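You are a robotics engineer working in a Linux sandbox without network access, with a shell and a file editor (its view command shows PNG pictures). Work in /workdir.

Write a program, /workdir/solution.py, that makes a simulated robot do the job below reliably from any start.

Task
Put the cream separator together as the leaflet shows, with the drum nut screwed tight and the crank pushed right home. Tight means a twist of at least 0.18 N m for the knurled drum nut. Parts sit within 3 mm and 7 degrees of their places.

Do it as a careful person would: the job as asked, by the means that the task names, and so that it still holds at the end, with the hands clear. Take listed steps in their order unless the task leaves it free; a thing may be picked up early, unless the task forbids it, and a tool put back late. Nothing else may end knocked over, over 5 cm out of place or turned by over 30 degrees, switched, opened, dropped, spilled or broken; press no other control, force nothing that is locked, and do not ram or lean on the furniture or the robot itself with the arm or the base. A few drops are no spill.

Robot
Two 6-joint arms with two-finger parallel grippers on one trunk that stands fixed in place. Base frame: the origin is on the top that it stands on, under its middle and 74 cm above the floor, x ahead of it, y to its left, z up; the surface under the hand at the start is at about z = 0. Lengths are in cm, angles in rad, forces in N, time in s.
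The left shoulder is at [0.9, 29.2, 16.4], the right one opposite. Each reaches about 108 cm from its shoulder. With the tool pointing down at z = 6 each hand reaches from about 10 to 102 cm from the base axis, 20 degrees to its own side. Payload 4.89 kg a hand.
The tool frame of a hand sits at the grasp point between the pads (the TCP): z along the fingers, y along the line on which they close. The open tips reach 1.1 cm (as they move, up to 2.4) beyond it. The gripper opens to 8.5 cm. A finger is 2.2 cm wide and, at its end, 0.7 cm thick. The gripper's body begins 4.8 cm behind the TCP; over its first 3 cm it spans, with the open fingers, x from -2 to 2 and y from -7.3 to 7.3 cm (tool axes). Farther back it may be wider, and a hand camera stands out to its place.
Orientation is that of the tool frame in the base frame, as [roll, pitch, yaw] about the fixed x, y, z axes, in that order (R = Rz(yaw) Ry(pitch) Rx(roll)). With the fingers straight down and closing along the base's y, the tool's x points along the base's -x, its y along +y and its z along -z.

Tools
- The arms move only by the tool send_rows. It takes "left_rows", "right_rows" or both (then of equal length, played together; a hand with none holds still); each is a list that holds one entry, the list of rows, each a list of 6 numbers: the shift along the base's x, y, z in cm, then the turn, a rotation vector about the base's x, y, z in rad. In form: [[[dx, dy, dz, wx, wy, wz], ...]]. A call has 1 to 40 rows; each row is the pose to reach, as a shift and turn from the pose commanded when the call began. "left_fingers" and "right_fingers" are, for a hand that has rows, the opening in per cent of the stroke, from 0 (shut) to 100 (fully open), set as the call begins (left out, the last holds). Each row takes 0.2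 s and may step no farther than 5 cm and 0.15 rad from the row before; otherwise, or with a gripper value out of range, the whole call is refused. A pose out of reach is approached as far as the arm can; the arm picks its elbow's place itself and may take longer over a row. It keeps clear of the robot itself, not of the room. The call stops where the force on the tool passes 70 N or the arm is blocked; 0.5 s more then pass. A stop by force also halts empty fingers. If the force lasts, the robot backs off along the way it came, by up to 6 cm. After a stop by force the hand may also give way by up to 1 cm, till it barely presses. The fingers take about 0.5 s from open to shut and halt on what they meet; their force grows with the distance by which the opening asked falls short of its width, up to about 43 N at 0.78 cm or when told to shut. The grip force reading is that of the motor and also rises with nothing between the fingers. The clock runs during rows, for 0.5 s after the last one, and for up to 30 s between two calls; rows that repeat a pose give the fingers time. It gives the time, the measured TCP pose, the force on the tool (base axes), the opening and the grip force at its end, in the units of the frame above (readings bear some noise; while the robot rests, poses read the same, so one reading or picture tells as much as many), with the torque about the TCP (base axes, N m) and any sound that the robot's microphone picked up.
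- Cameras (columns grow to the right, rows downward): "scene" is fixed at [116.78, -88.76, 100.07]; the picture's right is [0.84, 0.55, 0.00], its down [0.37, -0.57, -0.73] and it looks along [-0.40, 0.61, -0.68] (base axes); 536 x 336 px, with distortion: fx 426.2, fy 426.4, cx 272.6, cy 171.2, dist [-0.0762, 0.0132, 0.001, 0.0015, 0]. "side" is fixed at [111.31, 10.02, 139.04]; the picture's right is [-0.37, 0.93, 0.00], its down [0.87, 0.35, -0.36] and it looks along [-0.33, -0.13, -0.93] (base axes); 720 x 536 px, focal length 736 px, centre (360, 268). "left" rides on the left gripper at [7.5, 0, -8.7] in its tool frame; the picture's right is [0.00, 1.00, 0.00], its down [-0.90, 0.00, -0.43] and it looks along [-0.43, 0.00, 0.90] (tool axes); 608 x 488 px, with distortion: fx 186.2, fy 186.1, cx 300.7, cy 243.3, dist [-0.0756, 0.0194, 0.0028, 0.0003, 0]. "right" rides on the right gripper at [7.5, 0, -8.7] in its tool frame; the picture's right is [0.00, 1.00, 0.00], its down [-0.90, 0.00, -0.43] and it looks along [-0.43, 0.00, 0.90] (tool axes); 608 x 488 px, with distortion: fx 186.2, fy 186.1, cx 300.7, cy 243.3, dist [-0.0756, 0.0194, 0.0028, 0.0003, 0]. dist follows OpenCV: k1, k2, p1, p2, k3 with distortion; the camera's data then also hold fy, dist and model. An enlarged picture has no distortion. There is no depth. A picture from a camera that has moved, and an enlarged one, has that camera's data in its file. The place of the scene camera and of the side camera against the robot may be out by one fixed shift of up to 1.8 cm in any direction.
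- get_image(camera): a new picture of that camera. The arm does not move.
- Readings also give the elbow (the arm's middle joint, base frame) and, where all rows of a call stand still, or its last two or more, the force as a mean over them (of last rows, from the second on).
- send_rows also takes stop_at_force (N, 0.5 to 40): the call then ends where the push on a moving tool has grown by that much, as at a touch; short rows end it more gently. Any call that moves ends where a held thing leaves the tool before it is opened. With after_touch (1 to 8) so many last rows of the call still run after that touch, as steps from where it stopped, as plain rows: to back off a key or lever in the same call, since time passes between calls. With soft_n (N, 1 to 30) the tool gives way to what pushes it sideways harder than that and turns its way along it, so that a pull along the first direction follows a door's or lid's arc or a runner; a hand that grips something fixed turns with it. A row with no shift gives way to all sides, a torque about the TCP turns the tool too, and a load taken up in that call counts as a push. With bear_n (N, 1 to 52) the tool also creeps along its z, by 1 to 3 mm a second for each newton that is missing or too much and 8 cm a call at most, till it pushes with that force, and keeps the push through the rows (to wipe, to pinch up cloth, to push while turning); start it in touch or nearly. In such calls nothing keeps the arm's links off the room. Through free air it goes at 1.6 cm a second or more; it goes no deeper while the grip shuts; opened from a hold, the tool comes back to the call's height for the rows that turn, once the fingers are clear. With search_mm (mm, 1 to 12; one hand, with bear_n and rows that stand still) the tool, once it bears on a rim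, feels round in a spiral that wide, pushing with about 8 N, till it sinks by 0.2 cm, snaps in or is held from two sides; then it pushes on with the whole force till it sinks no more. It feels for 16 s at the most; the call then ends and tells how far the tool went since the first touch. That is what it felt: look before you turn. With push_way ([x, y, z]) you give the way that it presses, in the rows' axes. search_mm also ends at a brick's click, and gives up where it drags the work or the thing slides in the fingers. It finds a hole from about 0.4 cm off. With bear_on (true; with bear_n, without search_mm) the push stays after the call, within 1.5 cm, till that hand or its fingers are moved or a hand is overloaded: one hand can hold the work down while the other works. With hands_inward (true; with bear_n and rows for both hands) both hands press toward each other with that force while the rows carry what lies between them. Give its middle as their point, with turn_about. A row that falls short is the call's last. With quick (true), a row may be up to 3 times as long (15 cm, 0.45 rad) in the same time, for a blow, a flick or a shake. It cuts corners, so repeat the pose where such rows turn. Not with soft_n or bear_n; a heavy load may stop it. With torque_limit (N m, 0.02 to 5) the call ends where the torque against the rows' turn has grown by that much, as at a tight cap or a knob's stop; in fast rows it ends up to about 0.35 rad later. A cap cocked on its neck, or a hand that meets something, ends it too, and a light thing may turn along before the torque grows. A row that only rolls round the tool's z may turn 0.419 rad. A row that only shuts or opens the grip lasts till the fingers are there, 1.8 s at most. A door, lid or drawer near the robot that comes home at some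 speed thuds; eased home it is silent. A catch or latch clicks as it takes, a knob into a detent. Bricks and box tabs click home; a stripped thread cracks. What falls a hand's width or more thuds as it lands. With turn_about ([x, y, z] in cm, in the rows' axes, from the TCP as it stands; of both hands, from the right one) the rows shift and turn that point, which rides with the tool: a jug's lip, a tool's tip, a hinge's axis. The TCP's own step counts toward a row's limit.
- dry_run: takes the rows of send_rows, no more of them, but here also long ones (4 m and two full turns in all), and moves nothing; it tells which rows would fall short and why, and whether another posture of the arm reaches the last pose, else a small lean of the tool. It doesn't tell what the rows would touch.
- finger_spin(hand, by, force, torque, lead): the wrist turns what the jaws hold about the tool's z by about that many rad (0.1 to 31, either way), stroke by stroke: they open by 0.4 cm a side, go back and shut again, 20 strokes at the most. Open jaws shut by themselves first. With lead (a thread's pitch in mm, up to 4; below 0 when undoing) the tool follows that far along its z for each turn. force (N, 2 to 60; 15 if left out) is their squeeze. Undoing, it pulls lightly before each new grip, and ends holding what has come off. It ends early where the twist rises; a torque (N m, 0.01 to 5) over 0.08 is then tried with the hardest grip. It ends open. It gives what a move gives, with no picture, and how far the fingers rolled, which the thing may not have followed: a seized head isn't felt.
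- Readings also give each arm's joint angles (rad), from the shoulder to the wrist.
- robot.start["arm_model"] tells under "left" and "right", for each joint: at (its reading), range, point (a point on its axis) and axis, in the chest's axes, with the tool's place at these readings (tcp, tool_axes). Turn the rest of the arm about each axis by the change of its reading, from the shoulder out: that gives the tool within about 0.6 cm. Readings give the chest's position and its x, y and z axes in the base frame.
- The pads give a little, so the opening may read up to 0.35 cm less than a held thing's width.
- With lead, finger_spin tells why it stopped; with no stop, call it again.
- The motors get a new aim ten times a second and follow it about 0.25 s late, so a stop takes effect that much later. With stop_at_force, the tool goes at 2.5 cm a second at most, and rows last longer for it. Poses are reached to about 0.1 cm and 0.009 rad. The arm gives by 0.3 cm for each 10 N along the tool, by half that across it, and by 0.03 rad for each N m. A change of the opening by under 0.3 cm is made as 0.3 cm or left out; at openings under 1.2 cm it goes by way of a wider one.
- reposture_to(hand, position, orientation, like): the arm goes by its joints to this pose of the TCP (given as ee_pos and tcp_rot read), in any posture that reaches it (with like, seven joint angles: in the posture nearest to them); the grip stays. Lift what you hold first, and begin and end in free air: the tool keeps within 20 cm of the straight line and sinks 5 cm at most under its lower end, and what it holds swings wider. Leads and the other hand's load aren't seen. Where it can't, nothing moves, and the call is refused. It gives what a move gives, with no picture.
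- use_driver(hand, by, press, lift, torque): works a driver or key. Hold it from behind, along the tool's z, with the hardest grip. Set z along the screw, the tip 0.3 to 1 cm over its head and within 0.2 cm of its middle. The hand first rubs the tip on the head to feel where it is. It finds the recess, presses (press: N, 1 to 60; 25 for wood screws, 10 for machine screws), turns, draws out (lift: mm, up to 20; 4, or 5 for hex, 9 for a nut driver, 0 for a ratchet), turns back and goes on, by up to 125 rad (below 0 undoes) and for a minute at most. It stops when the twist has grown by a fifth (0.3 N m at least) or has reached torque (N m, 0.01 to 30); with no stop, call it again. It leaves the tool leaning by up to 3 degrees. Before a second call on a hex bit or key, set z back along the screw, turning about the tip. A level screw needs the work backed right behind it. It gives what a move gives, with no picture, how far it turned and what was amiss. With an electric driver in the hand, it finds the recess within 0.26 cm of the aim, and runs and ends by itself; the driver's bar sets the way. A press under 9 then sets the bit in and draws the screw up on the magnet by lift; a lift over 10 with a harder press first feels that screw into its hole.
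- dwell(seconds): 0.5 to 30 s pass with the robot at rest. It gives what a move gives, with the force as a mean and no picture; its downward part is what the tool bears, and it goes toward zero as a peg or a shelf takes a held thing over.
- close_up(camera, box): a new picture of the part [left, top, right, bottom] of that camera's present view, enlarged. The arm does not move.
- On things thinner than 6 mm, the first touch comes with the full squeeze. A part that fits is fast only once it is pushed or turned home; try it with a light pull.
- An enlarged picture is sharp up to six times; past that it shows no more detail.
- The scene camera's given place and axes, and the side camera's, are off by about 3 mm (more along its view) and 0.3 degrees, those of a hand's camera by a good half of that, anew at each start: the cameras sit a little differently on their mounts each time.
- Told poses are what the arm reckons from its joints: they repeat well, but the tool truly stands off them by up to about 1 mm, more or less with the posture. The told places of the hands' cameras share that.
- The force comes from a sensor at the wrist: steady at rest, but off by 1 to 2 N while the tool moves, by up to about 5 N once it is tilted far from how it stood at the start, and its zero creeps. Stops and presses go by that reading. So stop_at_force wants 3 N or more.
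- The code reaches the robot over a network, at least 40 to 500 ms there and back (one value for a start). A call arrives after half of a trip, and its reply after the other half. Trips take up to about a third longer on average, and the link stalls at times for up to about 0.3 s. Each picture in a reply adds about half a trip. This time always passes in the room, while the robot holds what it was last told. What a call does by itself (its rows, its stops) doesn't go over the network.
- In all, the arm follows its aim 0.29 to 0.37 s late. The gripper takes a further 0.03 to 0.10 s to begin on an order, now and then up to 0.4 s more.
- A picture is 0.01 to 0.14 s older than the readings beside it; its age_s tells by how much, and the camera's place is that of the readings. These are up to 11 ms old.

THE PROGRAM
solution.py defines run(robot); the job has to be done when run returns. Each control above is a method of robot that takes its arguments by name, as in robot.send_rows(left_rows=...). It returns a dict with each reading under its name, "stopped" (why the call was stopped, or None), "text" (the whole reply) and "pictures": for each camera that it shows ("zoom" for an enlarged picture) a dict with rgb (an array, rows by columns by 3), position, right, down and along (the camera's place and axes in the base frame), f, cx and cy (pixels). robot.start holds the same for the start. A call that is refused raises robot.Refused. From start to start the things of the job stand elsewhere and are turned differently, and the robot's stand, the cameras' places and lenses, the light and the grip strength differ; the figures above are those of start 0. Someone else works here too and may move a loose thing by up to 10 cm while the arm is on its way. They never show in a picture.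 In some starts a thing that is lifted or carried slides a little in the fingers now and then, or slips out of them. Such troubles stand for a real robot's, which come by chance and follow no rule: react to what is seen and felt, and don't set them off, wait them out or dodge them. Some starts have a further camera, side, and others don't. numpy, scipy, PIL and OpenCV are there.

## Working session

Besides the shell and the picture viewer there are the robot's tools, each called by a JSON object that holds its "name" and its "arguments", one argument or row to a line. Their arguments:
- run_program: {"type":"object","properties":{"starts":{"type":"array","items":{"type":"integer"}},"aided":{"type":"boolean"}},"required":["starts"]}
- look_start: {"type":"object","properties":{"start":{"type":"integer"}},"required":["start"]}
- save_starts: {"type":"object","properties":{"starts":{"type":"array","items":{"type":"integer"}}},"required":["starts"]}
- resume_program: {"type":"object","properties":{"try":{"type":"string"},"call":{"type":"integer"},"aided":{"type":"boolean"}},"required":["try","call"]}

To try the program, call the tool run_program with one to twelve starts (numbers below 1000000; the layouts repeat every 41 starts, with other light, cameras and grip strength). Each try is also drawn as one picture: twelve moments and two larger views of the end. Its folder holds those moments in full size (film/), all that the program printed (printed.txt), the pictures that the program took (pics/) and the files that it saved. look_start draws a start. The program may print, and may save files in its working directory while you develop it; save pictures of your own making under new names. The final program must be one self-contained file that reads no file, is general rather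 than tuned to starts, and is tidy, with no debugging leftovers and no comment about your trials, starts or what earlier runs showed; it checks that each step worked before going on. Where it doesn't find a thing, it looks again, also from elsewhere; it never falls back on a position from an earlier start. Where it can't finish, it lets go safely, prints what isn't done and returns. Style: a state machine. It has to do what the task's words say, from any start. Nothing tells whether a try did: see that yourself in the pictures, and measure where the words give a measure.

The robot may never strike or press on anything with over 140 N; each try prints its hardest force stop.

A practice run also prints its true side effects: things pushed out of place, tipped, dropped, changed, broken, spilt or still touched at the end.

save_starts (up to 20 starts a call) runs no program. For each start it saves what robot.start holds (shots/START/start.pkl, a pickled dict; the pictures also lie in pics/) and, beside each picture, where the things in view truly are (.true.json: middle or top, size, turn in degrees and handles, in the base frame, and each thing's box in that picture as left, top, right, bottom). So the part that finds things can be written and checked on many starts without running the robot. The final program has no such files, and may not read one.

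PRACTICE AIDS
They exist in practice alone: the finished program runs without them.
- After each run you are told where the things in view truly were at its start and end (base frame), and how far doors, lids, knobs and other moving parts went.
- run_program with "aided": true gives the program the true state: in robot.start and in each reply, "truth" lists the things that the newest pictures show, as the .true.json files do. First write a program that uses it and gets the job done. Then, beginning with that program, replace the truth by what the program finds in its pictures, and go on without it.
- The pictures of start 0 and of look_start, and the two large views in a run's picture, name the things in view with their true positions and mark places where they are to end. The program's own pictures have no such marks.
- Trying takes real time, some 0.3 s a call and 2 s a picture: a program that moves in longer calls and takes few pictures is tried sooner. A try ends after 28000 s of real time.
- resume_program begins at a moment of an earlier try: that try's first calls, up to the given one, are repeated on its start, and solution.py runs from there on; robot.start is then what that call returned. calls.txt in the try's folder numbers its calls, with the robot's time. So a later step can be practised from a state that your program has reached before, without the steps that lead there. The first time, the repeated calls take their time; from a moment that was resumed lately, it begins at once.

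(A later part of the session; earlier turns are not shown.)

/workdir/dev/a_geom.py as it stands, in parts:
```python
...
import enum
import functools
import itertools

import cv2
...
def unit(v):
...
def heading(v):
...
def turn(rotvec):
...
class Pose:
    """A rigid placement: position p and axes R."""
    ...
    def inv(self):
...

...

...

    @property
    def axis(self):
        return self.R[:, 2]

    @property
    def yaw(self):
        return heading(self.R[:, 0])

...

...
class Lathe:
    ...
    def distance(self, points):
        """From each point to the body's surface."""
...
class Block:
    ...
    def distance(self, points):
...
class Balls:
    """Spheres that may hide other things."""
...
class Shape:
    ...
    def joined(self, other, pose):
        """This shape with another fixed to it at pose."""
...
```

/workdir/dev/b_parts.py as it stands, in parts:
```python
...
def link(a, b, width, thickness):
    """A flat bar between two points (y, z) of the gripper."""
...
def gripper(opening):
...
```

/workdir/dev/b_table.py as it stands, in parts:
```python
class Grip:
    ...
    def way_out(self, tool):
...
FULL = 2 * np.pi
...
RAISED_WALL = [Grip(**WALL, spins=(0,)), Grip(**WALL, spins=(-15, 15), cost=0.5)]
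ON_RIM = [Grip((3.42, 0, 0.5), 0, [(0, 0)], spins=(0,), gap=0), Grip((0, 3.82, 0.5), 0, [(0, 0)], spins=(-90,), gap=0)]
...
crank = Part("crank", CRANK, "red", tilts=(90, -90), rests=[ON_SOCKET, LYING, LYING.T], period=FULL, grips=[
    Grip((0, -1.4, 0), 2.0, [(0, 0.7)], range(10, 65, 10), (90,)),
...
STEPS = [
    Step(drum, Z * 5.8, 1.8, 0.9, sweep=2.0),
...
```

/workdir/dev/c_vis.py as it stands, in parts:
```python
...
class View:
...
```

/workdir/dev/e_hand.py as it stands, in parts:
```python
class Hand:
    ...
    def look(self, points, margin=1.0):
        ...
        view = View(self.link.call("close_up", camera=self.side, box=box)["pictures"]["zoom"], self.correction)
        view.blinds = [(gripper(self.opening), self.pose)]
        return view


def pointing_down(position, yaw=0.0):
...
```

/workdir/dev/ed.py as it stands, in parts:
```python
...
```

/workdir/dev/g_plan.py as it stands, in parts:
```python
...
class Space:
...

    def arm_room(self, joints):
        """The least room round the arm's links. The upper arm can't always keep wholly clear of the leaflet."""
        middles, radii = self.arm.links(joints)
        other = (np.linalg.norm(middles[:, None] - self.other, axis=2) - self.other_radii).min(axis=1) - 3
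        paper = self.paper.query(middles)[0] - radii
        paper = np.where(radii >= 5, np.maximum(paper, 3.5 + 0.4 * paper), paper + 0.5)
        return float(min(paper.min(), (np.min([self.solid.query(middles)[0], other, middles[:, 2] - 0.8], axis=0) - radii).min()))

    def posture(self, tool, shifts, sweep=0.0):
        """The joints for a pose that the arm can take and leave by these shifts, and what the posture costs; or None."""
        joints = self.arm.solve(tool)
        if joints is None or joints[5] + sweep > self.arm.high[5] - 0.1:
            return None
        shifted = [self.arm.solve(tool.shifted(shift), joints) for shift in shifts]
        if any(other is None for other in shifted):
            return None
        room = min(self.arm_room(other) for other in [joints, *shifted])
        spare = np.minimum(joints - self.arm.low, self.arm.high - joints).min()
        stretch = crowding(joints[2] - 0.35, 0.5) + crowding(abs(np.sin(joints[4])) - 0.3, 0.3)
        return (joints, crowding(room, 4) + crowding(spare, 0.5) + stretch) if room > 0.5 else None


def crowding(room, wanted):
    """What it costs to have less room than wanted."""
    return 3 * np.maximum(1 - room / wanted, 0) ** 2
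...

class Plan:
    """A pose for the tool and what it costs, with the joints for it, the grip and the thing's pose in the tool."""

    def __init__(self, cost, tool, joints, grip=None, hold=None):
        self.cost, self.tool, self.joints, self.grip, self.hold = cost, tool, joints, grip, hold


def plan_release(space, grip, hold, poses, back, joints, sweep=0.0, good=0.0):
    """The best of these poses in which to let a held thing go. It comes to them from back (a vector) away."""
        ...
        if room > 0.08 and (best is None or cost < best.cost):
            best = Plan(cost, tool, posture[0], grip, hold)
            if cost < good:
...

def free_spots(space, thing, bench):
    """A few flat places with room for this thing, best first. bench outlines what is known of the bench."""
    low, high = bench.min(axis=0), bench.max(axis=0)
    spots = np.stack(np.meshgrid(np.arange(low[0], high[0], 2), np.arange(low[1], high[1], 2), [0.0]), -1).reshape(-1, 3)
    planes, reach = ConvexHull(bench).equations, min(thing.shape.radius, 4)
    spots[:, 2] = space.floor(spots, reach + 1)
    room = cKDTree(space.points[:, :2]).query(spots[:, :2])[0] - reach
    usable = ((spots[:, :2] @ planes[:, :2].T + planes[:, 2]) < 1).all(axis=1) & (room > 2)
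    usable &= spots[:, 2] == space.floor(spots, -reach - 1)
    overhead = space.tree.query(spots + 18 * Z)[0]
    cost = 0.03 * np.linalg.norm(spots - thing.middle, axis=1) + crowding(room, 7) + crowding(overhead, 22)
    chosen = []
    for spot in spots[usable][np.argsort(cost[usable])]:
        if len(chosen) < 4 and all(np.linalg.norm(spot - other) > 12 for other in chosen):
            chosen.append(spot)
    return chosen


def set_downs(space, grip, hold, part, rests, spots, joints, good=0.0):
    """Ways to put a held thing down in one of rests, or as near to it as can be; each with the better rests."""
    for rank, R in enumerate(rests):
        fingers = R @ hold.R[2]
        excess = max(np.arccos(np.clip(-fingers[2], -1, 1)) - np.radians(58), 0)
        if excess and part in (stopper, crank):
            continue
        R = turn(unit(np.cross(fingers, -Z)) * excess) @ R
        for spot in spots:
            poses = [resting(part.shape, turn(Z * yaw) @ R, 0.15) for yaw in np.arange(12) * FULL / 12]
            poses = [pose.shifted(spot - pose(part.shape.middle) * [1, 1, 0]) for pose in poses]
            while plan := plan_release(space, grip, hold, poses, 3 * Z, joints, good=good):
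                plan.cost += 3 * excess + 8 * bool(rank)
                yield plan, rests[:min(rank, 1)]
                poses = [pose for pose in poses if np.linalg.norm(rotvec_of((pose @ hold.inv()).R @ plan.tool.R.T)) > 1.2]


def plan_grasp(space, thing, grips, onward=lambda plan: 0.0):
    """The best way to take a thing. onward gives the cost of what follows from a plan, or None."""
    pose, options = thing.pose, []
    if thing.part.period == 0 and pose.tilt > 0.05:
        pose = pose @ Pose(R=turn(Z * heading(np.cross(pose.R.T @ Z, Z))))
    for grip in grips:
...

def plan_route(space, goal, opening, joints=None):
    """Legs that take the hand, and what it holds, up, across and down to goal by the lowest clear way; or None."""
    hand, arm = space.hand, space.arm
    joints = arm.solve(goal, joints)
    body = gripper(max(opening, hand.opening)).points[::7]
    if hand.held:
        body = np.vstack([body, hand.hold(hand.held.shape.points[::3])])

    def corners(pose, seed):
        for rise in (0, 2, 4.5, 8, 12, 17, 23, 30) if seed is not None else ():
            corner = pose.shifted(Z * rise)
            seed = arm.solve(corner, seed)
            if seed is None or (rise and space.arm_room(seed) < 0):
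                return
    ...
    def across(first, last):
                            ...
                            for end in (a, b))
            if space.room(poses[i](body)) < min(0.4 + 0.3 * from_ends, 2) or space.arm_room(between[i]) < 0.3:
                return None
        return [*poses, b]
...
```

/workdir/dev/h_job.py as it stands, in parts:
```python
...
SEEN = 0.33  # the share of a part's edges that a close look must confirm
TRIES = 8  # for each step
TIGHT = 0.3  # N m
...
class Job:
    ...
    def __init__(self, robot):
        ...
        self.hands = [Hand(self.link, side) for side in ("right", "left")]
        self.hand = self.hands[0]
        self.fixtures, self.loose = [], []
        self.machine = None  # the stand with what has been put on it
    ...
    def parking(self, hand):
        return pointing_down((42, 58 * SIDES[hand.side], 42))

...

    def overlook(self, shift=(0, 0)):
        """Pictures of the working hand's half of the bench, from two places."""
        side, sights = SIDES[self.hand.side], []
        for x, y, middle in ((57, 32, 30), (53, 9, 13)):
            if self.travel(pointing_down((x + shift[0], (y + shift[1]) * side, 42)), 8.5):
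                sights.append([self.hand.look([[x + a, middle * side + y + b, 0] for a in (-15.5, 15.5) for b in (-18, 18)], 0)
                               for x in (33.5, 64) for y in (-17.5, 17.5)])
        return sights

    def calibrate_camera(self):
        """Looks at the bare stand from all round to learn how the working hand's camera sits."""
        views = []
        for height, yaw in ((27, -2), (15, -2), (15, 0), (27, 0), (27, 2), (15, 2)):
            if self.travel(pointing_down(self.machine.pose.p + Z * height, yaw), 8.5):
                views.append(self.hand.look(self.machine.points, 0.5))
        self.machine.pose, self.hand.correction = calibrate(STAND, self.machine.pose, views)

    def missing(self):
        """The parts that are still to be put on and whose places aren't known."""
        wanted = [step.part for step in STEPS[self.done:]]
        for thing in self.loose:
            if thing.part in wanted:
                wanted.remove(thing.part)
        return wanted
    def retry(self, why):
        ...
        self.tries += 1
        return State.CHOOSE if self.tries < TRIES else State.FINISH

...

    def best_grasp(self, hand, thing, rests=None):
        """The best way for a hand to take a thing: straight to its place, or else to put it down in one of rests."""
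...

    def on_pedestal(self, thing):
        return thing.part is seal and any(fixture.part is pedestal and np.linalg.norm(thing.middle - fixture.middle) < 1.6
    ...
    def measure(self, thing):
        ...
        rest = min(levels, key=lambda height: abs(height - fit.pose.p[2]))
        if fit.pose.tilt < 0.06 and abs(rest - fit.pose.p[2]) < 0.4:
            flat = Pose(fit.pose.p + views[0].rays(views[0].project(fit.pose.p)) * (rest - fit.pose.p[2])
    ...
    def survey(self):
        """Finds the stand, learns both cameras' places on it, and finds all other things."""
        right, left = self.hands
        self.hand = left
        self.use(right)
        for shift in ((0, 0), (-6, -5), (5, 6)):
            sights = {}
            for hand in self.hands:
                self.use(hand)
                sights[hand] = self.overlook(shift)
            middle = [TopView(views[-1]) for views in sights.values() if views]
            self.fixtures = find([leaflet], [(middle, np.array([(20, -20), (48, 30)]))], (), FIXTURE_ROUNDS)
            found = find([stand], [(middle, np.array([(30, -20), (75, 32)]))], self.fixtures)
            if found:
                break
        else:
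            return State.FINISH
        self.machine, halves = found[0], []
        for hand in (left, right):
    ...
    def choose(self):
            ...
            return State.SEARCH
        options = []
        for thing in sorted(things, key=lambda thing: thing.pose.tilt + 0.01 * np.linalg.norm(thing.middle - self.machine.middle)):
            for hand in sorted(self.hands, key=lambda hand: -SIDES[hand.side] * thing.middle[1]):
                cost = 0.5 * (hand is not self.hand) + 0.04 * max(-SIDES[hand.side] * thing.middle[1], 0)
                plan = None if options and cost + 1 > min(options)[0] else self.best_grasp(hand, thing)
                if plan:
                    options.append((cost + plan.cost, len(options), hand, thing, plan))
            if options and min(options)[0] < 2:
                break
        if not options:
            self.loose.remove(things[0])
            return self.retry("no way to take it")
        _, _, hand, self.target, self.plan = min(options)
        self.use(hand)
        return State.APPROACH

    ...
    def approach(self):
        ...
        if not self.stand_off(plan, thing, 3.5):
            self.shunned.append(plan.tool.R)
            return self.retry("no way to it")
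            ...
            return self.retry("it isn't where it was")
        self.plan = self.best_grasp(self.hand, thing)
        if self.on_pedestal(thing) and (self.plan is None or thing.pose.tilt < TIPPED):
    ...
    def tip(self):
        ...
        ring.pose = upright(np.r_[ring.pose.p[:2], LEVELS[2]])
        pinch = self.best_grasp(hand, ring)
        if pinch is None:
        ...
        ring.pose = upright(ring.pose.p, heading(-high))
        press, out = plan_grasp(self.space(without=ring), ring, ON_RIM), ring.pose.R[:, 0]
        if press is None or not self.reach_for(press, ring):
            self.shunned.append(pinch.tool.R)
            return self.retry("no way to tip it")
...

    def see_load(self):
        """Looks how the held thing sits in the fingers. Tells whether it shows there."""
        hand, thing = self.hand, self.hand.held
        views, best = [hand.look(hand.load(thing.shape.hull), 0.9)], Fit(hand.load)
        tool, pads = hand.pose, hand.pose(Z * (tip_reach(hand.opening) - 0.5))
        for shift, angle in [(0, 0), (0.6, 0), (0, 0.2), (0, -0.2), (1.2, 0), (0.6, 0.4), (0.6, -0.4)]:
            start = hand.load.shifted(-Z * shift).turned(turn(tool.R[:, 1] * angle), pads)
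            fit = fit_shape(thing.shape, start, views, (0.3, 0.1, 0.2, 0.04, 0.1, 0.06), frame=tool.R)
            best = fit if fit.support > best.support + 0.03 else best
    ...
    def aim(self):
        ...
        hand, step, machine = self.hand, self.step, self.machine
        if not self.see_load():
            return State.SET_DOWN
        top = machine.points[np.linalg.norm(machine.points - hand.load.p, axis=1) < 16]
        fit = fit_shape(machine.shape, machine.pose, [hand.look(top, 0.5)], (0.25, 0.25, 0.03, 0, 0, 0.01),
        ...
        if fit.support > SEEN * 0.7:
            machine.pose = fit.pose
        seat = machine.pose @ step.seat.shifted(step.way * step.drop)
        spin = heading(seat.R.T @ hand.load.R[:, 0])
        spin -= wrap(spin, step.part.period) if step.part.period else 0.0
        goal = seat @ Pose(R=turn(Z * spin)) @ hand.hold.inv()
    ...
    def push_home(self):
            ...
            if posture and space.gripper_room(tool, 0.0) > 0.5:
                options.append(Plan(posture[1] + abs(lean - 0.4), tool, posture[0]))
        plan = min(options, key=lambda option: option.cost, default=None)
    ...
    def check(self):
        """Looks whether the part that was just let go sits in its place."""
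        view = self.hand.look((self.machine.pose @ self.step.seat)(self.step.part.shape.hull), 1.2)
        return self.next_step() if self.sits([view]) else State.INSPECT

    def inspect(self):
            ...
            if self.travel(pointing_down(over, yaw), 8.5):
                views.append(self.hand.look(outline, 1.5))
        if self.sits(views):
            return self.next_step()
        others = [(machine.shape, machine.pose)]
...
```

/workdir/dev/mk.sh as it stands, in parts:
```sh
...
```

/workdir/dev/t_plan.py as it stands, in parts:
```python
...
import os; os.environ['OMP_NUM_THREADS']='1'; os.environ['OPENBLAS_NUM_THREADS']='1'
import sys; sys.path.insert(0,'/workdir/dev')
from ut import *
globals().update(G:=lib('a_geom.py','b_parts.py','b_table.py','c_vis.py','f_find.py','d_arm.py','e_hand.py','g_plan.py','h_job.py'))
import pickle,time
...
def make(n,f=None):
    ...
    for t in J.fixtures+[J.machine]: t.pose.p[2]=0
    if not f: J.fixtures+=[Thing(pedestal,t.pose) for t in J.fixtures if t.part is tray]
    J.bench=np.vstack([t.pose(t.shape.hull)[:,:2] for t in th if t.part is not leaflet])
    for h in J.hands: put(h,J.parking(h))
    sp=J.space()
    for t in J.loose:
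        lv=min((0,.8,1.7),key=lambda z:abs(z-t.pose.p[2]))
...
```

```bash
cd /workdir/dev; python3 - <<'E'
from ed import *
sub('a_geom.py','import functools\n','import functools\nimport heapq\n')
between('g_plan.py','    def arm_room(self','def crowding(','''    def arm_room(self, joints):
        """The least room round the arm's links, and how far the upper arm, if it stands steep, brushes the leaflet aside."""
        middles, radii = self.arm.links(joints)
        other = (np.linalg.norm(middles[:, None] - self.other, axis=2) - self.other_radii).min(axis=1) - 3
        paper, steep = self.paper.query(middles)[0] - 0.5, (radii >= 5) & (joints[1] < 0.6)
        room = np.min([self.solid.query(middles)[0], other, middles[:, 2] - 0.8, np.where(steep, np.inf, paper)], axis=0)
        return float((room - radii).min()), float(np.max(radii - paper, initial=0, where=steep))

    def posture(self, tool, shifts, sweep=0.0):
        """The joints for a pose that the arm can take and leave by these shifts, and what the posture costs; or None."""
        joints = self.arm.solve(tool)
        if joints is None or joints[5] + sweep > self.arm.high[5] - 0.1:
            return None
        shifted = [self.arm.solve(tool.shifted(shift), joints) for shift in shifts]
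        if any(other is None for other in shifted):
            return None
        rooms, brushes = zip(*[self.arm_room(other) for other in [joints, *shifted]])
        spare = np.minimum(joints - self.arm.low, self.arm.high - joints).min()
        stretch = crowding(joints[2] - 0.35, 0.5) + crowding(abs(np.sin(joints[4])) - 0.3, 0.3)
        cost = crowding(min(rooms), 4) + 1.2 * max(brushes) + crowding(spare, 0.5) + stretch
        return (joints, cost) if min(rooms) > 0.5 and max(brushes) < 7 else None


''')
between('g_plan.py','class Plan:','def plan_release','''class Plan:
    """A pose for a hand's tool and what it costs, with the joints for it, the grip and the thing's pose in the tool."""

    def __init__(self, cost, hand, tool, joints, grip=None, hold=None):
        self.cost, self.hand, self.tool, self.joints, self.grip, self.hold = cost, hand, tool, joints, grip, hold


''')
sub('g_plan.py','best = Plan(cost, tool, posture[0], grip, hold)','best = Plan(cost, space.hand, tool, posture[0], grip, hold)')
between('g_plan.py','def free_spots(','def plan_route(','''def free_spots(space, thing, bench):
    """A few flat places with room for this thing, each with its cost. bench outlines what is known of the bench."""
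    low, high = bench.min(axis=0), bench.max(axis=0)
    spots = np.stack(np.meshgrid(np.arange(low[0], high[0], 2), np.arange(low[1], high[1], 2), [0.0]), -1).reshape(-1, 3)
    planes, reach = ConvexHull(bench).equations, min(thing.shape.radius, 4)
    spots[:, 2] = space.floor(spots, reach + 1)
    room = cKDTree(space.points[:, :2]).query(spots[:, :2])[0] - reach
    usable = ((spots[:, :2] @ planes[:, :2].T + planes[:, 2]) < -reach - 2).all(axis=1) & (room > 1.5)
    usable &= spots[:, 2] == space.floor(spots, -reach - 1)
    overhead = space.tree.query(spots + 18 * Z)[0]
    costs = 0.02 * np.linalg.norm(spots - thing.middle, axis=1) + 0.5 * (crowding(room, 7) + crowding(overhead, 22))
    chosen = []
    for i in np.flatnonzero(usable)[np.argsort(costs[usable])]:
        if len(chosen) < 7 and all(np.linalg.norm(spots[i] - other) > 9 for other, _ in chosen):
            chosen.append((spots[i], costs[i]))
    return chosen


def grasps(thing, grips):
    """The poses of the tool that may take a thing as it lies, each with its cost and grip."""
    pose = thing.pose
    if thing.part.period == 0 and pose.tilt > 0.05:
        pose = pose @ Pose(R=turn(Z * heading(np.cross(pose.R.T @ Z, Z))))
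    for grip in grips:
        for cost, local in grip.holds:
            tool = pose @ local
            if lean_of(tool) < STEEPEST - 0.2 and abs(tool.R[2, 1]) < 0.45:
                yield cost + lean_of(tool) ** 2 + 2 * abs(tool.R[2, 1]), tool, grip


def plan_grasp(space, thing, tool, grip):
    """The plan to take a thing with the tool at this pose, or None if there is no room for it."""
    out = grip.way_out(tool)
    if min(space.headroom(tool(gripper(w).hull)) for w in (grip.open, grip.width)) < 0.04:
        return None
    if min(gripper(grip.open).distance(tool.shifted(out * d), thing.points).min() for d in (0, 1, 2.5)) < 0.03:
        return None
    room = min(space.gripper_room(tool.shifted(shift), grip.open) for shift in (0 * out, 2 * out, 4 * out, 2.5 * Z))
    posture = space.posture(tool, [6 * Z, 6 * out]) if room > 0.12 else None
    if posture is None:
        return None
    cost = crowding(room, 1.0) + posture[1] + 0.05 * abs(posture[0][5] - space.hand.joints[5])
    return Plan(cost, space.hand, tool, posture[0], grip, tool.inv() @ thing.pose)


class Handling:
    """A search for a cheap chain of grasps and set-downs that brings a part to its place on the machine.

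    Each branch is a generator that yields what it expects the whole chain to cost before it does more work; the
    branch that expects least goes on.
    """

    DETOUR = 8.0  # what a set-down and a new grasp cost
    FAIR = 1.5  # a set-down or a later grasp that costs less than this is followed up at once

    def __init__(self, spaces, step, machine, spots):
        self.spaces, self.step, self.part, self.machine, self.spots = spaces, step, step.part, machine, spots
        self.queue, self.order, self.visited, self.seatings = [], itertools.count(), set(), {}
        self.chain, self.cost = None, np.inf
        self.aside = None  # some way to put the part down

    def advance(self, branch):
        expected = next(branch, None)
        if expected is not None:
            heapq.heappush(self.queue, (expected, next(self.order), branch))

    def solve(self):
        """The first plan of the chain, or None."""
        for _ in range(40000):
            if self.queue and not self.chain:
                self.advance(heapq.heappop(self.queue)[2])
        return self.chain and self.chain[0]

    def key(self, space, hold):
        return (space, *np.round(np.r_[hold.p, hold.axis, hold.R[:, 0] * bool(self.part.period)], 2))

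    def seating(self, space, grip, hold):
        """What it costs to bring the part to its place, held like this."""
        key = self.key(space, hold)
        if key not in self.seatings:
            plan = plan_seating(space, grip, hold, self.step, self.machine, space.hand.joints, good=0.5)
            self.seatings[key] = plan.cost if plan else np.inf
        return self.seatings[key]

    @functools.cached_property
    def outlooks(self):
        """For each of the part's rests, the least that it costs to go on from there."""
        least = []
        for R in self.part.rests:
            lying, best = Thing(self.part, resting(self.part.shape, R)), 2 * self.DETOUR
            for cost, tool, grip in sorted(grasps(lying, self.part.grips), key=lambda grasp: grasp[0]):
                if cost < best and tool(gripper(grip.open).hull)[:, 2].min() > 0:
                    best = min(best, *[cost + self.seating(space, grip, tool.inv() @ lying.pose) for space in self.spaces])
            least.append(best)
        return np.minimum(least, min(least) + self.DETOUR)

    def take(self, space, thing, grips, cost=0.0, chain=(), shunned=()):
        """Adds the ways to take a thing with one hand. Those like a shunned pose of the tool cost more."""
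        for more, tool, grip in grasps(thing, grips):
            more += 1.5 * sum(np.trace(tool.R @ other.R.T) > 2.75 for other in shunned)
            self.advance(self.grasp(space, thing, tool, grip, cost + more, chain))

    def grasp(self, space, thing, tool, grip, cost, chain):
        yield cost
        seating = self.seating(space, grip, tool.inv() @ thing.pose)
        ahead = seating if seating < np.inf else self.DETOUR
        yield cost + ahead
        plan = plan_grasp(space, thing, tool, grip)
        if plan:
            cost, chain = cost + plan.cost - self.FAIR * bool(chain), (*chain, plan)
            yield cost + ahead - 0.25
            if seating < np.inf:
                self.chain, self.cost = chain, cost + seating
            else:
                self.put(space, grip, plan.hold, cost, chain)

    def put(self, space, grip, hold, cost=0.0, chain=()):
        """Adds the ways to put the held part down in one of its rests. A round part may topple the last of the way."""
        if self.key(space, hold) in self.visited:
            return
        self.visited.add(self.key(space, hold))
        for rank, rest in enumerate(self.part.rests):
            fingers = rest @ hold.R[2]
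            excess = max(np.arccos(np.clip(-fingers[2], -1, 1)) - np.radians(58), 0)
            if excess and self.part in (stopper, crank):
                continue
            R = turn(unit(np.cross(fingers, -Z)) * excess) @ rest
            for (spot, more), yaw in itertools.product(self.spots, np.arange(12) * FULL / 12):
                more += self.DETOUR + 3 * excess
                self.advance(self.release(space, grip, hold, rank, R, spot, yaw, cost + more, chain))

    def release(self, space, grip, hold, rank, R, spot, yaw, cost, chain):
        yield cost + self.outlooks[rank]
        place, shape = (rank, *spot, yaw * bool(self.part.period)), self.part.shape
        if place in self.visited:
            return
        held, lying = (resting(shape, turn(Z * yaw) @ axes, gap) for axes, gap in ((R, 0.15), (self.part.rests[rank], 0)))
        held, lying = (pose.shifted(spot - pose(shape.middle) * [1, 1, 0]) for pose in (held, lying))
        plan = plan_release(space, grip, hold, [held], 3 * Z, chain[-1].joints if chain else space.hand.joints)
        if plan:
            cost, self.aside = cost + plan.cost - self.FAIR, self.aside or plan
            yield cost + self.outlooks[rank]
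            if place not in self.visited:
                self.visited.add(place)
                for taker in self.spaces:
                    self.take(taker, Thing(self.part, lying), self.part.grips, cost + 0.5 * (taker is not space), (*chain, plan))


''')
sub('g_plan.py','''            if seed is None or (rise and space.arm_room(seed) < 0):''','''            if seed is None or (rise and space.arm_room(seed)[0] < 0):''')
sub('g_plan.py','''            if space.room(poses[i](body)) < min(0.4 + 0.3 * from_ends, 2) or space.arm_room(between[i]) < 0.3:
                return None''','''            room, brush = space.arm_room(between[i])
            if space.room(poses[i](body)) < min(0.4 + 0.3 * from_ends, 2) or room < 0.3 or brush > allowed:
                return None''')
sub('g_plan.py','''    joints = arm.solve(goal, joints)
    body =''','''    joints = arm.solve(goal, joints)
    if joints is None:
        return None
    allowed = max(space.arm_room(end)[1] for end in (hand.joints, joints)) + 0.5
    body =''')
sub('g_plan.py','''for rise in (0, 2, 4.5, 8, 12, 17, 23, 30) if seed is not None else ():''','''for rise in (0, 2, 4.5, 8, 12, 17, 23, 30):''')

# hand: blinds, onlooker
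sub('e_hand.py','''    @property
    def load(self):''','''    @property
    def blinds(self):
        """What of this arm may hide things from a camera."""
        return [(gripper(self.opening), self.pose), (Balls(*self.arm.links(self.joints)), Pose())]

    @property
    def load(self):''')
sub('e_hand.py','''        view.blinds = [(gripper(self.opening), self.pose)]
        return view

''','''        view.blinds = self.blinds[:1]
        return view


class Onlooker:
    """The fixed scene camera. Its told place is off, so each picture is lined up on the machine."""

    def __init__(self, link):
        self.link, self.whole = link, View(link.robot.start["pictures"]["scene"])
        self.error = None  # by how much things seem shifted

    def look(self, point, machine, blinds, others=()):
        """A list of one enlarged picture round a point near the machine, or of none if it can't be lined up."""
        half = self.whole.size / 12
        middle = np.clip(self.whole.project(point + (0 if self.error is None else self.error)), half, self.whole.size - half)
        box = [int(round(v)) for v in np.r_[middle - half, middle + half]]
        view = View(self.link.call("close_up", camera="scene", box=box)["pictures"]["zoom"])
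        told, steps = view.camera, np.arange(-2.8, 2.9, 0.4)

        def line_up(error, free, blurs):
            view.camera, view.blinds = told.shifted(-error), blinds
            fit = fit_shape(machine.shape, machine.pose, [view], np.r_[free, 0, 0, 0], others, blurs, told.R)
            return fit.support * (fit.count > 60), error + fit.pose.p - machine.pose.p

        errors = [self.error]
        if self.error is None:
            errors = [told.R @ (a, b, 0) for a in steps for b in steps]
            errors = sorted(errors, key=lambda error: -line_up(error, (0, 0, 0), (0.15,))[0])[:6]
        support, error = max((line_up(error, (0.2, 0.2, 0.3), (0.15, 0.08, 0.04)) for error in errors), key=lambda fit: fit[0])
        if support < 0.25:
            return []
        view.camera, self.error = told.shifted(-error), error
        return [view]

''')

# job
sub('h_job.py','''TRIES = 8''','''TRIES = 12''')
sub('h_job.py','''        self.hand = self.hands[0]
        self.fixtures''','''        self.hand, self.onlooker = self.hands[0], Onlooker(self.link)
        self.fixtures''')
sub('h_job.py','pointing_down((42, 58 * SIDES[hand.side], 42))','pointing_down((30, 29 * SIDES[hand.side], 52))')
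between('h_job.py','    def overlook(self','    def calibrate_camera','''    def overlook(self, shift=(0, 0)):
        """Pictures of the working hand's half of the bench, from two places."""
        hand, side, sights = self.hand, SIDES[self.hand.side], []
        for x, y, middle in ((57, 32, 30), (53, 9, 13)):
            places = [pointing_down((x + shift[0] - back, (y + shift[1] - back) * side, 42)) for back in (0, 3, 6, 9)]
            postures = [self.space().posture(place, []) or (None, np.inf) for place in places]
            if self.travel(places[np.argmin([max(cost, 0.3) for _, cost in postures])], 8.5):
                sights.append([hand.look([[x + a, middle * side + y + b, 0] for a in (-15.5, 15.5) for b in (-18, 18)], 0)
                               for x in (33.5, 64) for y in (-17.5, 17.5)])
        return sights

    def find_leaflet(self, shift=(0, 0)):
        """Looks down on the leaflet's easel, which stands close to both upper arms."""
        if self.travel(pointing_down((33 + shift[0], 8 + shift[1], 52)), 8.5):
            view = TopView([self.hand.look([(x, y, 0) for x in (0, 45) for y in (-32, 48)], 0)])
            return find([leaflet], [([view], np.array([(18, -20), (48, 30)]))], (), FIXTURE_ROUNDS)
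        return []

    def onlook(self, point, *others):
        """What the scene camera shows round a point near the machine. others are shapes and poses that may hide it."""
        return self.onlooker.look(point, self.machine, [blind for hand in self.hands for blind in hand.blinds], others)

''')
between('h_job.py','    def best_grasp(self','    def on_pedestal','''    def handling(self, thing):
        """A search for the ways to bring this thing to its place; the working hand's space comes first in it."""
        spaces = [self.space(hand, thing) for hand in sorted(self.hands, key=lambda hand: hand is not self.hand)]
        return Handling(spaces, self.step, self.machine.pose, free_spots(spaces[0], thing, self.bench))

    def best_grasp(self, thing, hands=1):
        """The best way to take a thing with the working hand, or with either of two; its cost is that of the whole way."""
        search, grips = self.handling(thing), thing.part.grips
        if self.on_pedestal(thing):
            thing, grips = Thing(seal, raised(thing.pose)), RAISED_WALL if thing.pose.tilt > TIPPED else grips
        for rank, space in enumerate(search.spaces[:hands]):
            search.take(space, thing, grips, 0.5 * rank, shunned=self.shunned)
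        plan = search.solve()
        if plan:
            plan.cost = search.cost
        return plan

    def best_set_down(self):
        """Where to put the held thing down so that the next grasp gets further."""
        search = self.handling(Thing(self.step.part, self.hand.load))
        search.put(search.spaces[0], self.plan.grip, self.hand.hold)
        return search.solve() or search.aside

''')
sub('h_job.py','if fit.pose.tilt < 0.06 and abs(rest - fit.pose.p[2]) < 0.4:','if fit.pose.tilt < 0.2 and abs(rest - fit.pose.p[2]) < 0.4:')
between('h_job.py','        right, left = self.hands\n','        self.machine, halves','''        right, left = self.hands
        self.use(left)
        for shift in ((0, 0), (-6, -5), (5, 6)):
            self.fixtures, sights = self.fixtures or self.find_leaflet(shift), {}
            for hand in (left, right):
                self.use(hand)
                sights[hand] = self.overlook(shift)
            middle = [TopView(views[-1]) for views in sights.values() if views]
            found = find([stand], [(middle, np.array([(30, -20), (75, 32)]))], self.fixtures)
            if found:
                break
        else:
            return State.FINISH
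''')
between('h_job.py','        self.machine, halves','        return State.CHOOSE','''        self.machine, halves = found[0], {}
        for hand in (left, right):
            self.use(hand)
            self.calibrate_camera()
            for view in itertools.chain(*sights[hand]):
                view.camera = view.camera @ hand.correction
            halves[hand] = [TopView(views) for views in sights[hand]]
        for part, hand, area, rounds in ((mat, left, [(35, 15), (70, 55)], FIXTURE_ROUNDS),
                                         (tray, right, [(25, -50), (55, -10)], FIXTURE_ROUNDS),
                                         (tub, left, [(10, 40), (50, 80)], [(False, 0.1)])):
            self.fixtures += find([part], [(halves[hand], np.array(area))], self.fixtures, rounds)
        self.fixtures += [Thing(pedestal, thing.pose) for thing in self.fixtures if thing.part is tray]
        self.loose = find(self.missing(), [(halves[hand], AREAS[hand.side]) for hand in self.hands], [*self.fixtures, self.machine])
        flats = [thing for thing in self.fixtures if thing.part in (tray, mat)]
        self.bench = np.vstack([thing.pose(thing.shape.hull) for thing in [*flats, self.machine]])[:, :2]
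''')
between('h_job.py','        options = []\n        for thing in sorted(things','        return State.APPROACH','''        options = []
        for thing in sorted(things, key=lambda thing: thing.pose.tilt + 0.01 * np.linalg.norm(thing.middle - self.machine.middle)):
            plan = self.best_grasp(thing, hands=2)
            options += [(thing, plan)] if plan else []
            if plan and plan.cost < 2:
                break
        if not options:
            self.loose.remove(things[0])
            return self.retry("no way to take it")
        self.target, self.plan = min(options, key=lambda option: option[1].cost)
        self.use(self.plan.hand)
''')
sub('h_job.py','self.shunned.append(plan.tool.R)','self.shunned.append(plan.tool)',0)
sub('h_job.py','self.shunned.append(pinch.tool.R)','self.shunned.append(pinch.tool)')
sub('h_job.py','self.best_grasp(self.hand, thing)','self.best_grasp(thing)')
sub('h_job.py','pinch = self.best_grasp(hand, ring)','pinch = self.best_grasp(ring)')
sub('h_job.py','''        press, out = plan_grasp(self.space(without=ring), ring, ON_RIM), ring.pose.R[:, 0]
''','''        space, out = self.space(without=ring), ring.pose.R[:, 0]
        presses = filter(None, (plan_grasp(space, ring, tool, grip) for _, tool, grip in grasps(ring, ON_RIM)))
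        press = min(presses, key=lambda plan: plan.cost, default=None)
''')
sub('h_job.py','options.append(Plan(posture[1] + abs(lean - 0.4), tool, posture[0]))','options.append(Plan(posture[1] + abs(lean - 0.4), hand, tool, posture[0]))')
sub('h_job.py','''    def see_load(self):
        """Looks how the held thing sits in the fingers. Tells whether it shows there."""
        hand, thing = self.hand, self.hand.held
        views, best = [hand.look(hand.load(thing.shape.hull), 0.9)], Fit(hand.load)
''','''    def see_load(self, views=()):
        """Looks how the held thing sits in the fingers. Tells whether it shows there."""
        hand, thing, others = self.hand, self.hand.held, [(self.machine.shape, self.machine.pose)]
        views, best = [hand.look(hand.load(thing.shape.hull), 0.9), *views], Fit(hand.load)
''')
sub('h_job.py','(0.3, 0.1, 0.2, 0.04, 0.1, 0.06), frame=tool.R)','(0.3, 0.1, 0.2, 0.04, 0.1, 0.06), others, frame=tool.R)')
sub('h_job.py','''        if not self.see_load():
            return State.SET_DOWN
        top =''','''        top =''')
sub('h_job.py','''            machine.pose = fit.pose
        seat =''','''            machine.pose = fit.pose
        if not self.see_load(self.onlook(hand.load.p - 2 * self.way, (hand.held.shape, hand.load))):
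            return State.SET_DOWN
        seat =''')
sub('h_job.py','''        view = self.hand.look((self.machine.pose @ self.step.seat)(self.step.part.shape.hull), 1.2)
        return self.next_step() if self.sits([view]) else State.INSPECT''','''        shape, seat = self.step.part.shape, self.machine.pose @ self.step.seat
        views = [self.hand.look(seat(shape.hull), 1.2), *self.onlook(seat.p, (shape, seat))]
        return self.next_step() if self.sits(views) else State.INSPECT''')
sub('h_job.py','''                views.append(self.hand.look(outline, 1.5))
''','''                views.append(self.hand.look(outline, 1.5))
        views += self.onlook(seat.p, (step.part.shape, seat))
''')
E
python3 - <<'E'
import sys; sys.path.insert(0,'/workdir/dev')
from ed import *
sub('t_plan.py',"J.bench=np.vstack([t.pose(t.shape.hull)[:,:2] for t in th if t.part is not leaflet])","J.bench=np.vstack([t.pose(t.shape.hull)[:,:2] for t in th if t.part in (tray,mat,stand)])")
sub('t_plan.py',"    sp=J.space()\n    for t in J.loose:","""    if not f:
        P={t.part:t for t in J.fixtures}; P[mat].pose.p[0]=P[tray].pose.p[0]+12.5; J.fixtures.append(Thing(tub,P[mat].pose.shifted([-24,23,0])))
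        if n in (7,13): P[leaflet].pose.p[1]={7:6.9,13:8.4}[n]
    sp=J.space()
    for t in J.loose:""")
E
cd /workdir/dev; ./mk.sh; time K=18 python3 t_plan.py
```

```text
0 2s crank:r4.9/24>65
3 2s crank:l6.3/35>55
7 67s stopper:r4.3/47>45(4s) crank:r18.3/1>DOWN0/t90@48,-9 crank:r10.6/45>DOWN48/t73@48,-9 crank:l2.4/23>50
12 70s stopper:r4.6/58>30(4s) crank:r20.1/2>DOWN0/t90@38,-9 crank:r12.9/45>DOWN48/t73@54,32NOROUTE crank:l2.9/33>40
20 16s stopper:r3.6/29>55(3s) crank:r19.6/15>DOWN15/t90@53,-29 crank:r10.6/45>DOWN48/t73@53,-29 crank:l2.3/23>50NOROUTE
13 19s crank:r19.0/1>DOWN0/t90@60,1 crank:r13.4/45>DOWN48/t73@58,33 crank:l5.1/43>30
25 21s stopper:r11.8/10>DOWN5/t90@44,-29 stopper:r2.4/45>45 crank:r20.0/0>DOWN0/t90@38,-9 crank:r12.3/45>DOWN48/t73@38,-9 crank:r3.4/53>20NOROUTE
28 6s stopper:r3.6/21>65(4s) crank:l4.8/25>65
21 63s crank:r20.3/1>DOWN0/t90@48,-23 crank:r11.0/45>DOWN48/t73@48,-23 crank:r1.8/43>30NOROUTE
34 9s stopper:r11.3/4>DOWN5/t90@53,-29 stopper:r2.6/60>30 crank:r4.0/35>55
crank: no way to take it
31 69s stopper:r12.5/23>DOWN20/t90@54,-25 stopper:r2.3/45>45 crank:NONE(61s)
38 65s stopper:r2.6/34>55 crank:r20.0/1>DOWN0/t90@47,-14 crank:r10.9/45>DOWN48/t73@47,-14 crank:l2.3/23>50
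real	3m45.504s
user	6m46.398s
sys	0m0.284s
```

```bash
cd /workdir/dev; cat > t_seat.py <<'E'
from t_plan import *
def full(n):
    J=make(n)
    for s in STEPS[:-1]:
        J.machine.shape=J.machine.shape.joined(s.part.shape,s.seat); J.loose.remove([t for t in J.loose if t.part is s.part][0]); J.done+=1
    return J
if __name__=='__main__':
  for n in map(int,sys.argv[1:]):
    J=full(n); t=J.loose[0]; H=J.handling(t); print(n,np.round(J.machine.pose.p),round(np.degrees(J.machine.pose.yaw)),[(np.round(s[:2]).tolist(),round(c,1)) for s,c in H.spots],'outlooks',np.round(H.outlooks,1))
    for gi,g in enumerate(crank.grips):
        o=[]
        for c,local in g.holds:
            hold=local.inv(); tool=J.machine.pose@STEPS[-1].seat@local
            for sp in H.spaces:
                s=H.seating(sp,g,hold)
                if s<99: o.append((sp.hand.side[0],round(np.degrees(lean_of(tool)))*int(np.sign(-local.axis[0]-local.axis[1]+1e-6)),round(s,1)))
        d={}
        for h,l,s in o: d[h,l]=min(d.get((h,l),99),s)
        print('  ',gi,' '.join('%s%d:%.1f'%(h,l,s) for (h,l),s in sorted(d.items())))
E
python3 t_seat.py 31 38 7 21
```

```text
31 [60. 15.  0.] 0 [([48.0, -5.0], np.float64(0.7)), ([50.0, 39.0], np.float64(0.9)), ([60.0, 39.0], np.float64(0.9)), ([54.0, -25.0], np.float64(1.0)), ([68.0, 45.0], np.float64(1.0)), ([58.0, 49.0], np.float64(1.1)), ([48.0, 27.0], np.float64(1.3))] outlooks [ 5.4 11.6  3.6]
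   0 l10:4.0
   1 r-65:1.4 r-55:0.9
   2 r-65:1.5 r-55:0.9
   3 
   4 
   5 
38 [56.  3.  0.] 90 [([48.0, -15.0], np.float64(0.8)), ([50.0, 29.0], np.float64(0.9)), ([64.0, 29.0], np.float64(0.9)), ([54.0, -35.0], np.float64(0.9)), ([58.0, 37.0], np.float64(1.0)), ([48.0, 39.0], np.float64(1.2)), ([66.0, 17.0], np.float64(1.8))] outlooks [1.6 9.6 3.3]
   0 l10:0.5 l20:0.5 l30:0.5 l40:0.6 l50:0.7 l60:0.9 r10:0.8 r20:0.7
   1 l-65:0.8 l-55:0.7
   2 l-65:0.8 l-55:0.7
   3 
   4 
   5 
7 [55.  9.  0.] 95 [([48.0, -10.0], np.float64(0.8)), ([66.0, 32.0], np.float64(0.9)), ([48.0, 32.0], np.float64(0.9)), ([56.0, 38.0], np.float64(0.9)), ([54.0, -30.0], np.float64(1.0)), ([66.0, 42.0], np.float64(1.0)), ([48.0, 44.0], np.float64(1.2))] outlooks [1.6 9.6 4.9]
   0 l10:0.5 l20:0.5 l30:0.6 l40:0.6 l50:0.7 l60:0.9 r10:0.8 r20:1.5
   1 l-55:2.3
   2 l-55:2.4
   3 
   4 
   5 
21 [54. -6.  0.] 92 [([66.0, 18.0], np.float64(0.9)), ([48.0, 18.0], np.float64(0.9)), ([48.0, -24.0], np.float64(0.9)), ([56.0, 24.0], np.float64(0.9)), ([54.0, -44.0], np.float64(1.0)), ([66.0, 28.0], np.float64(1.0)), ([68.0, 6.0], np.float64(1.1))] outlooks [1.6 9.6 3.1]
   0 l10:0.5 l20:0.5 l30:0.5 l40:0.6 l50:0.7 l60:1.1 r10:0.8 r20:0.7 r30:0.5 r40:1.1
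   1 l-65:0.6 l-55:0.7
   2 l-65:0.6 l-55:0.7
   3 
   4 
   5 
```

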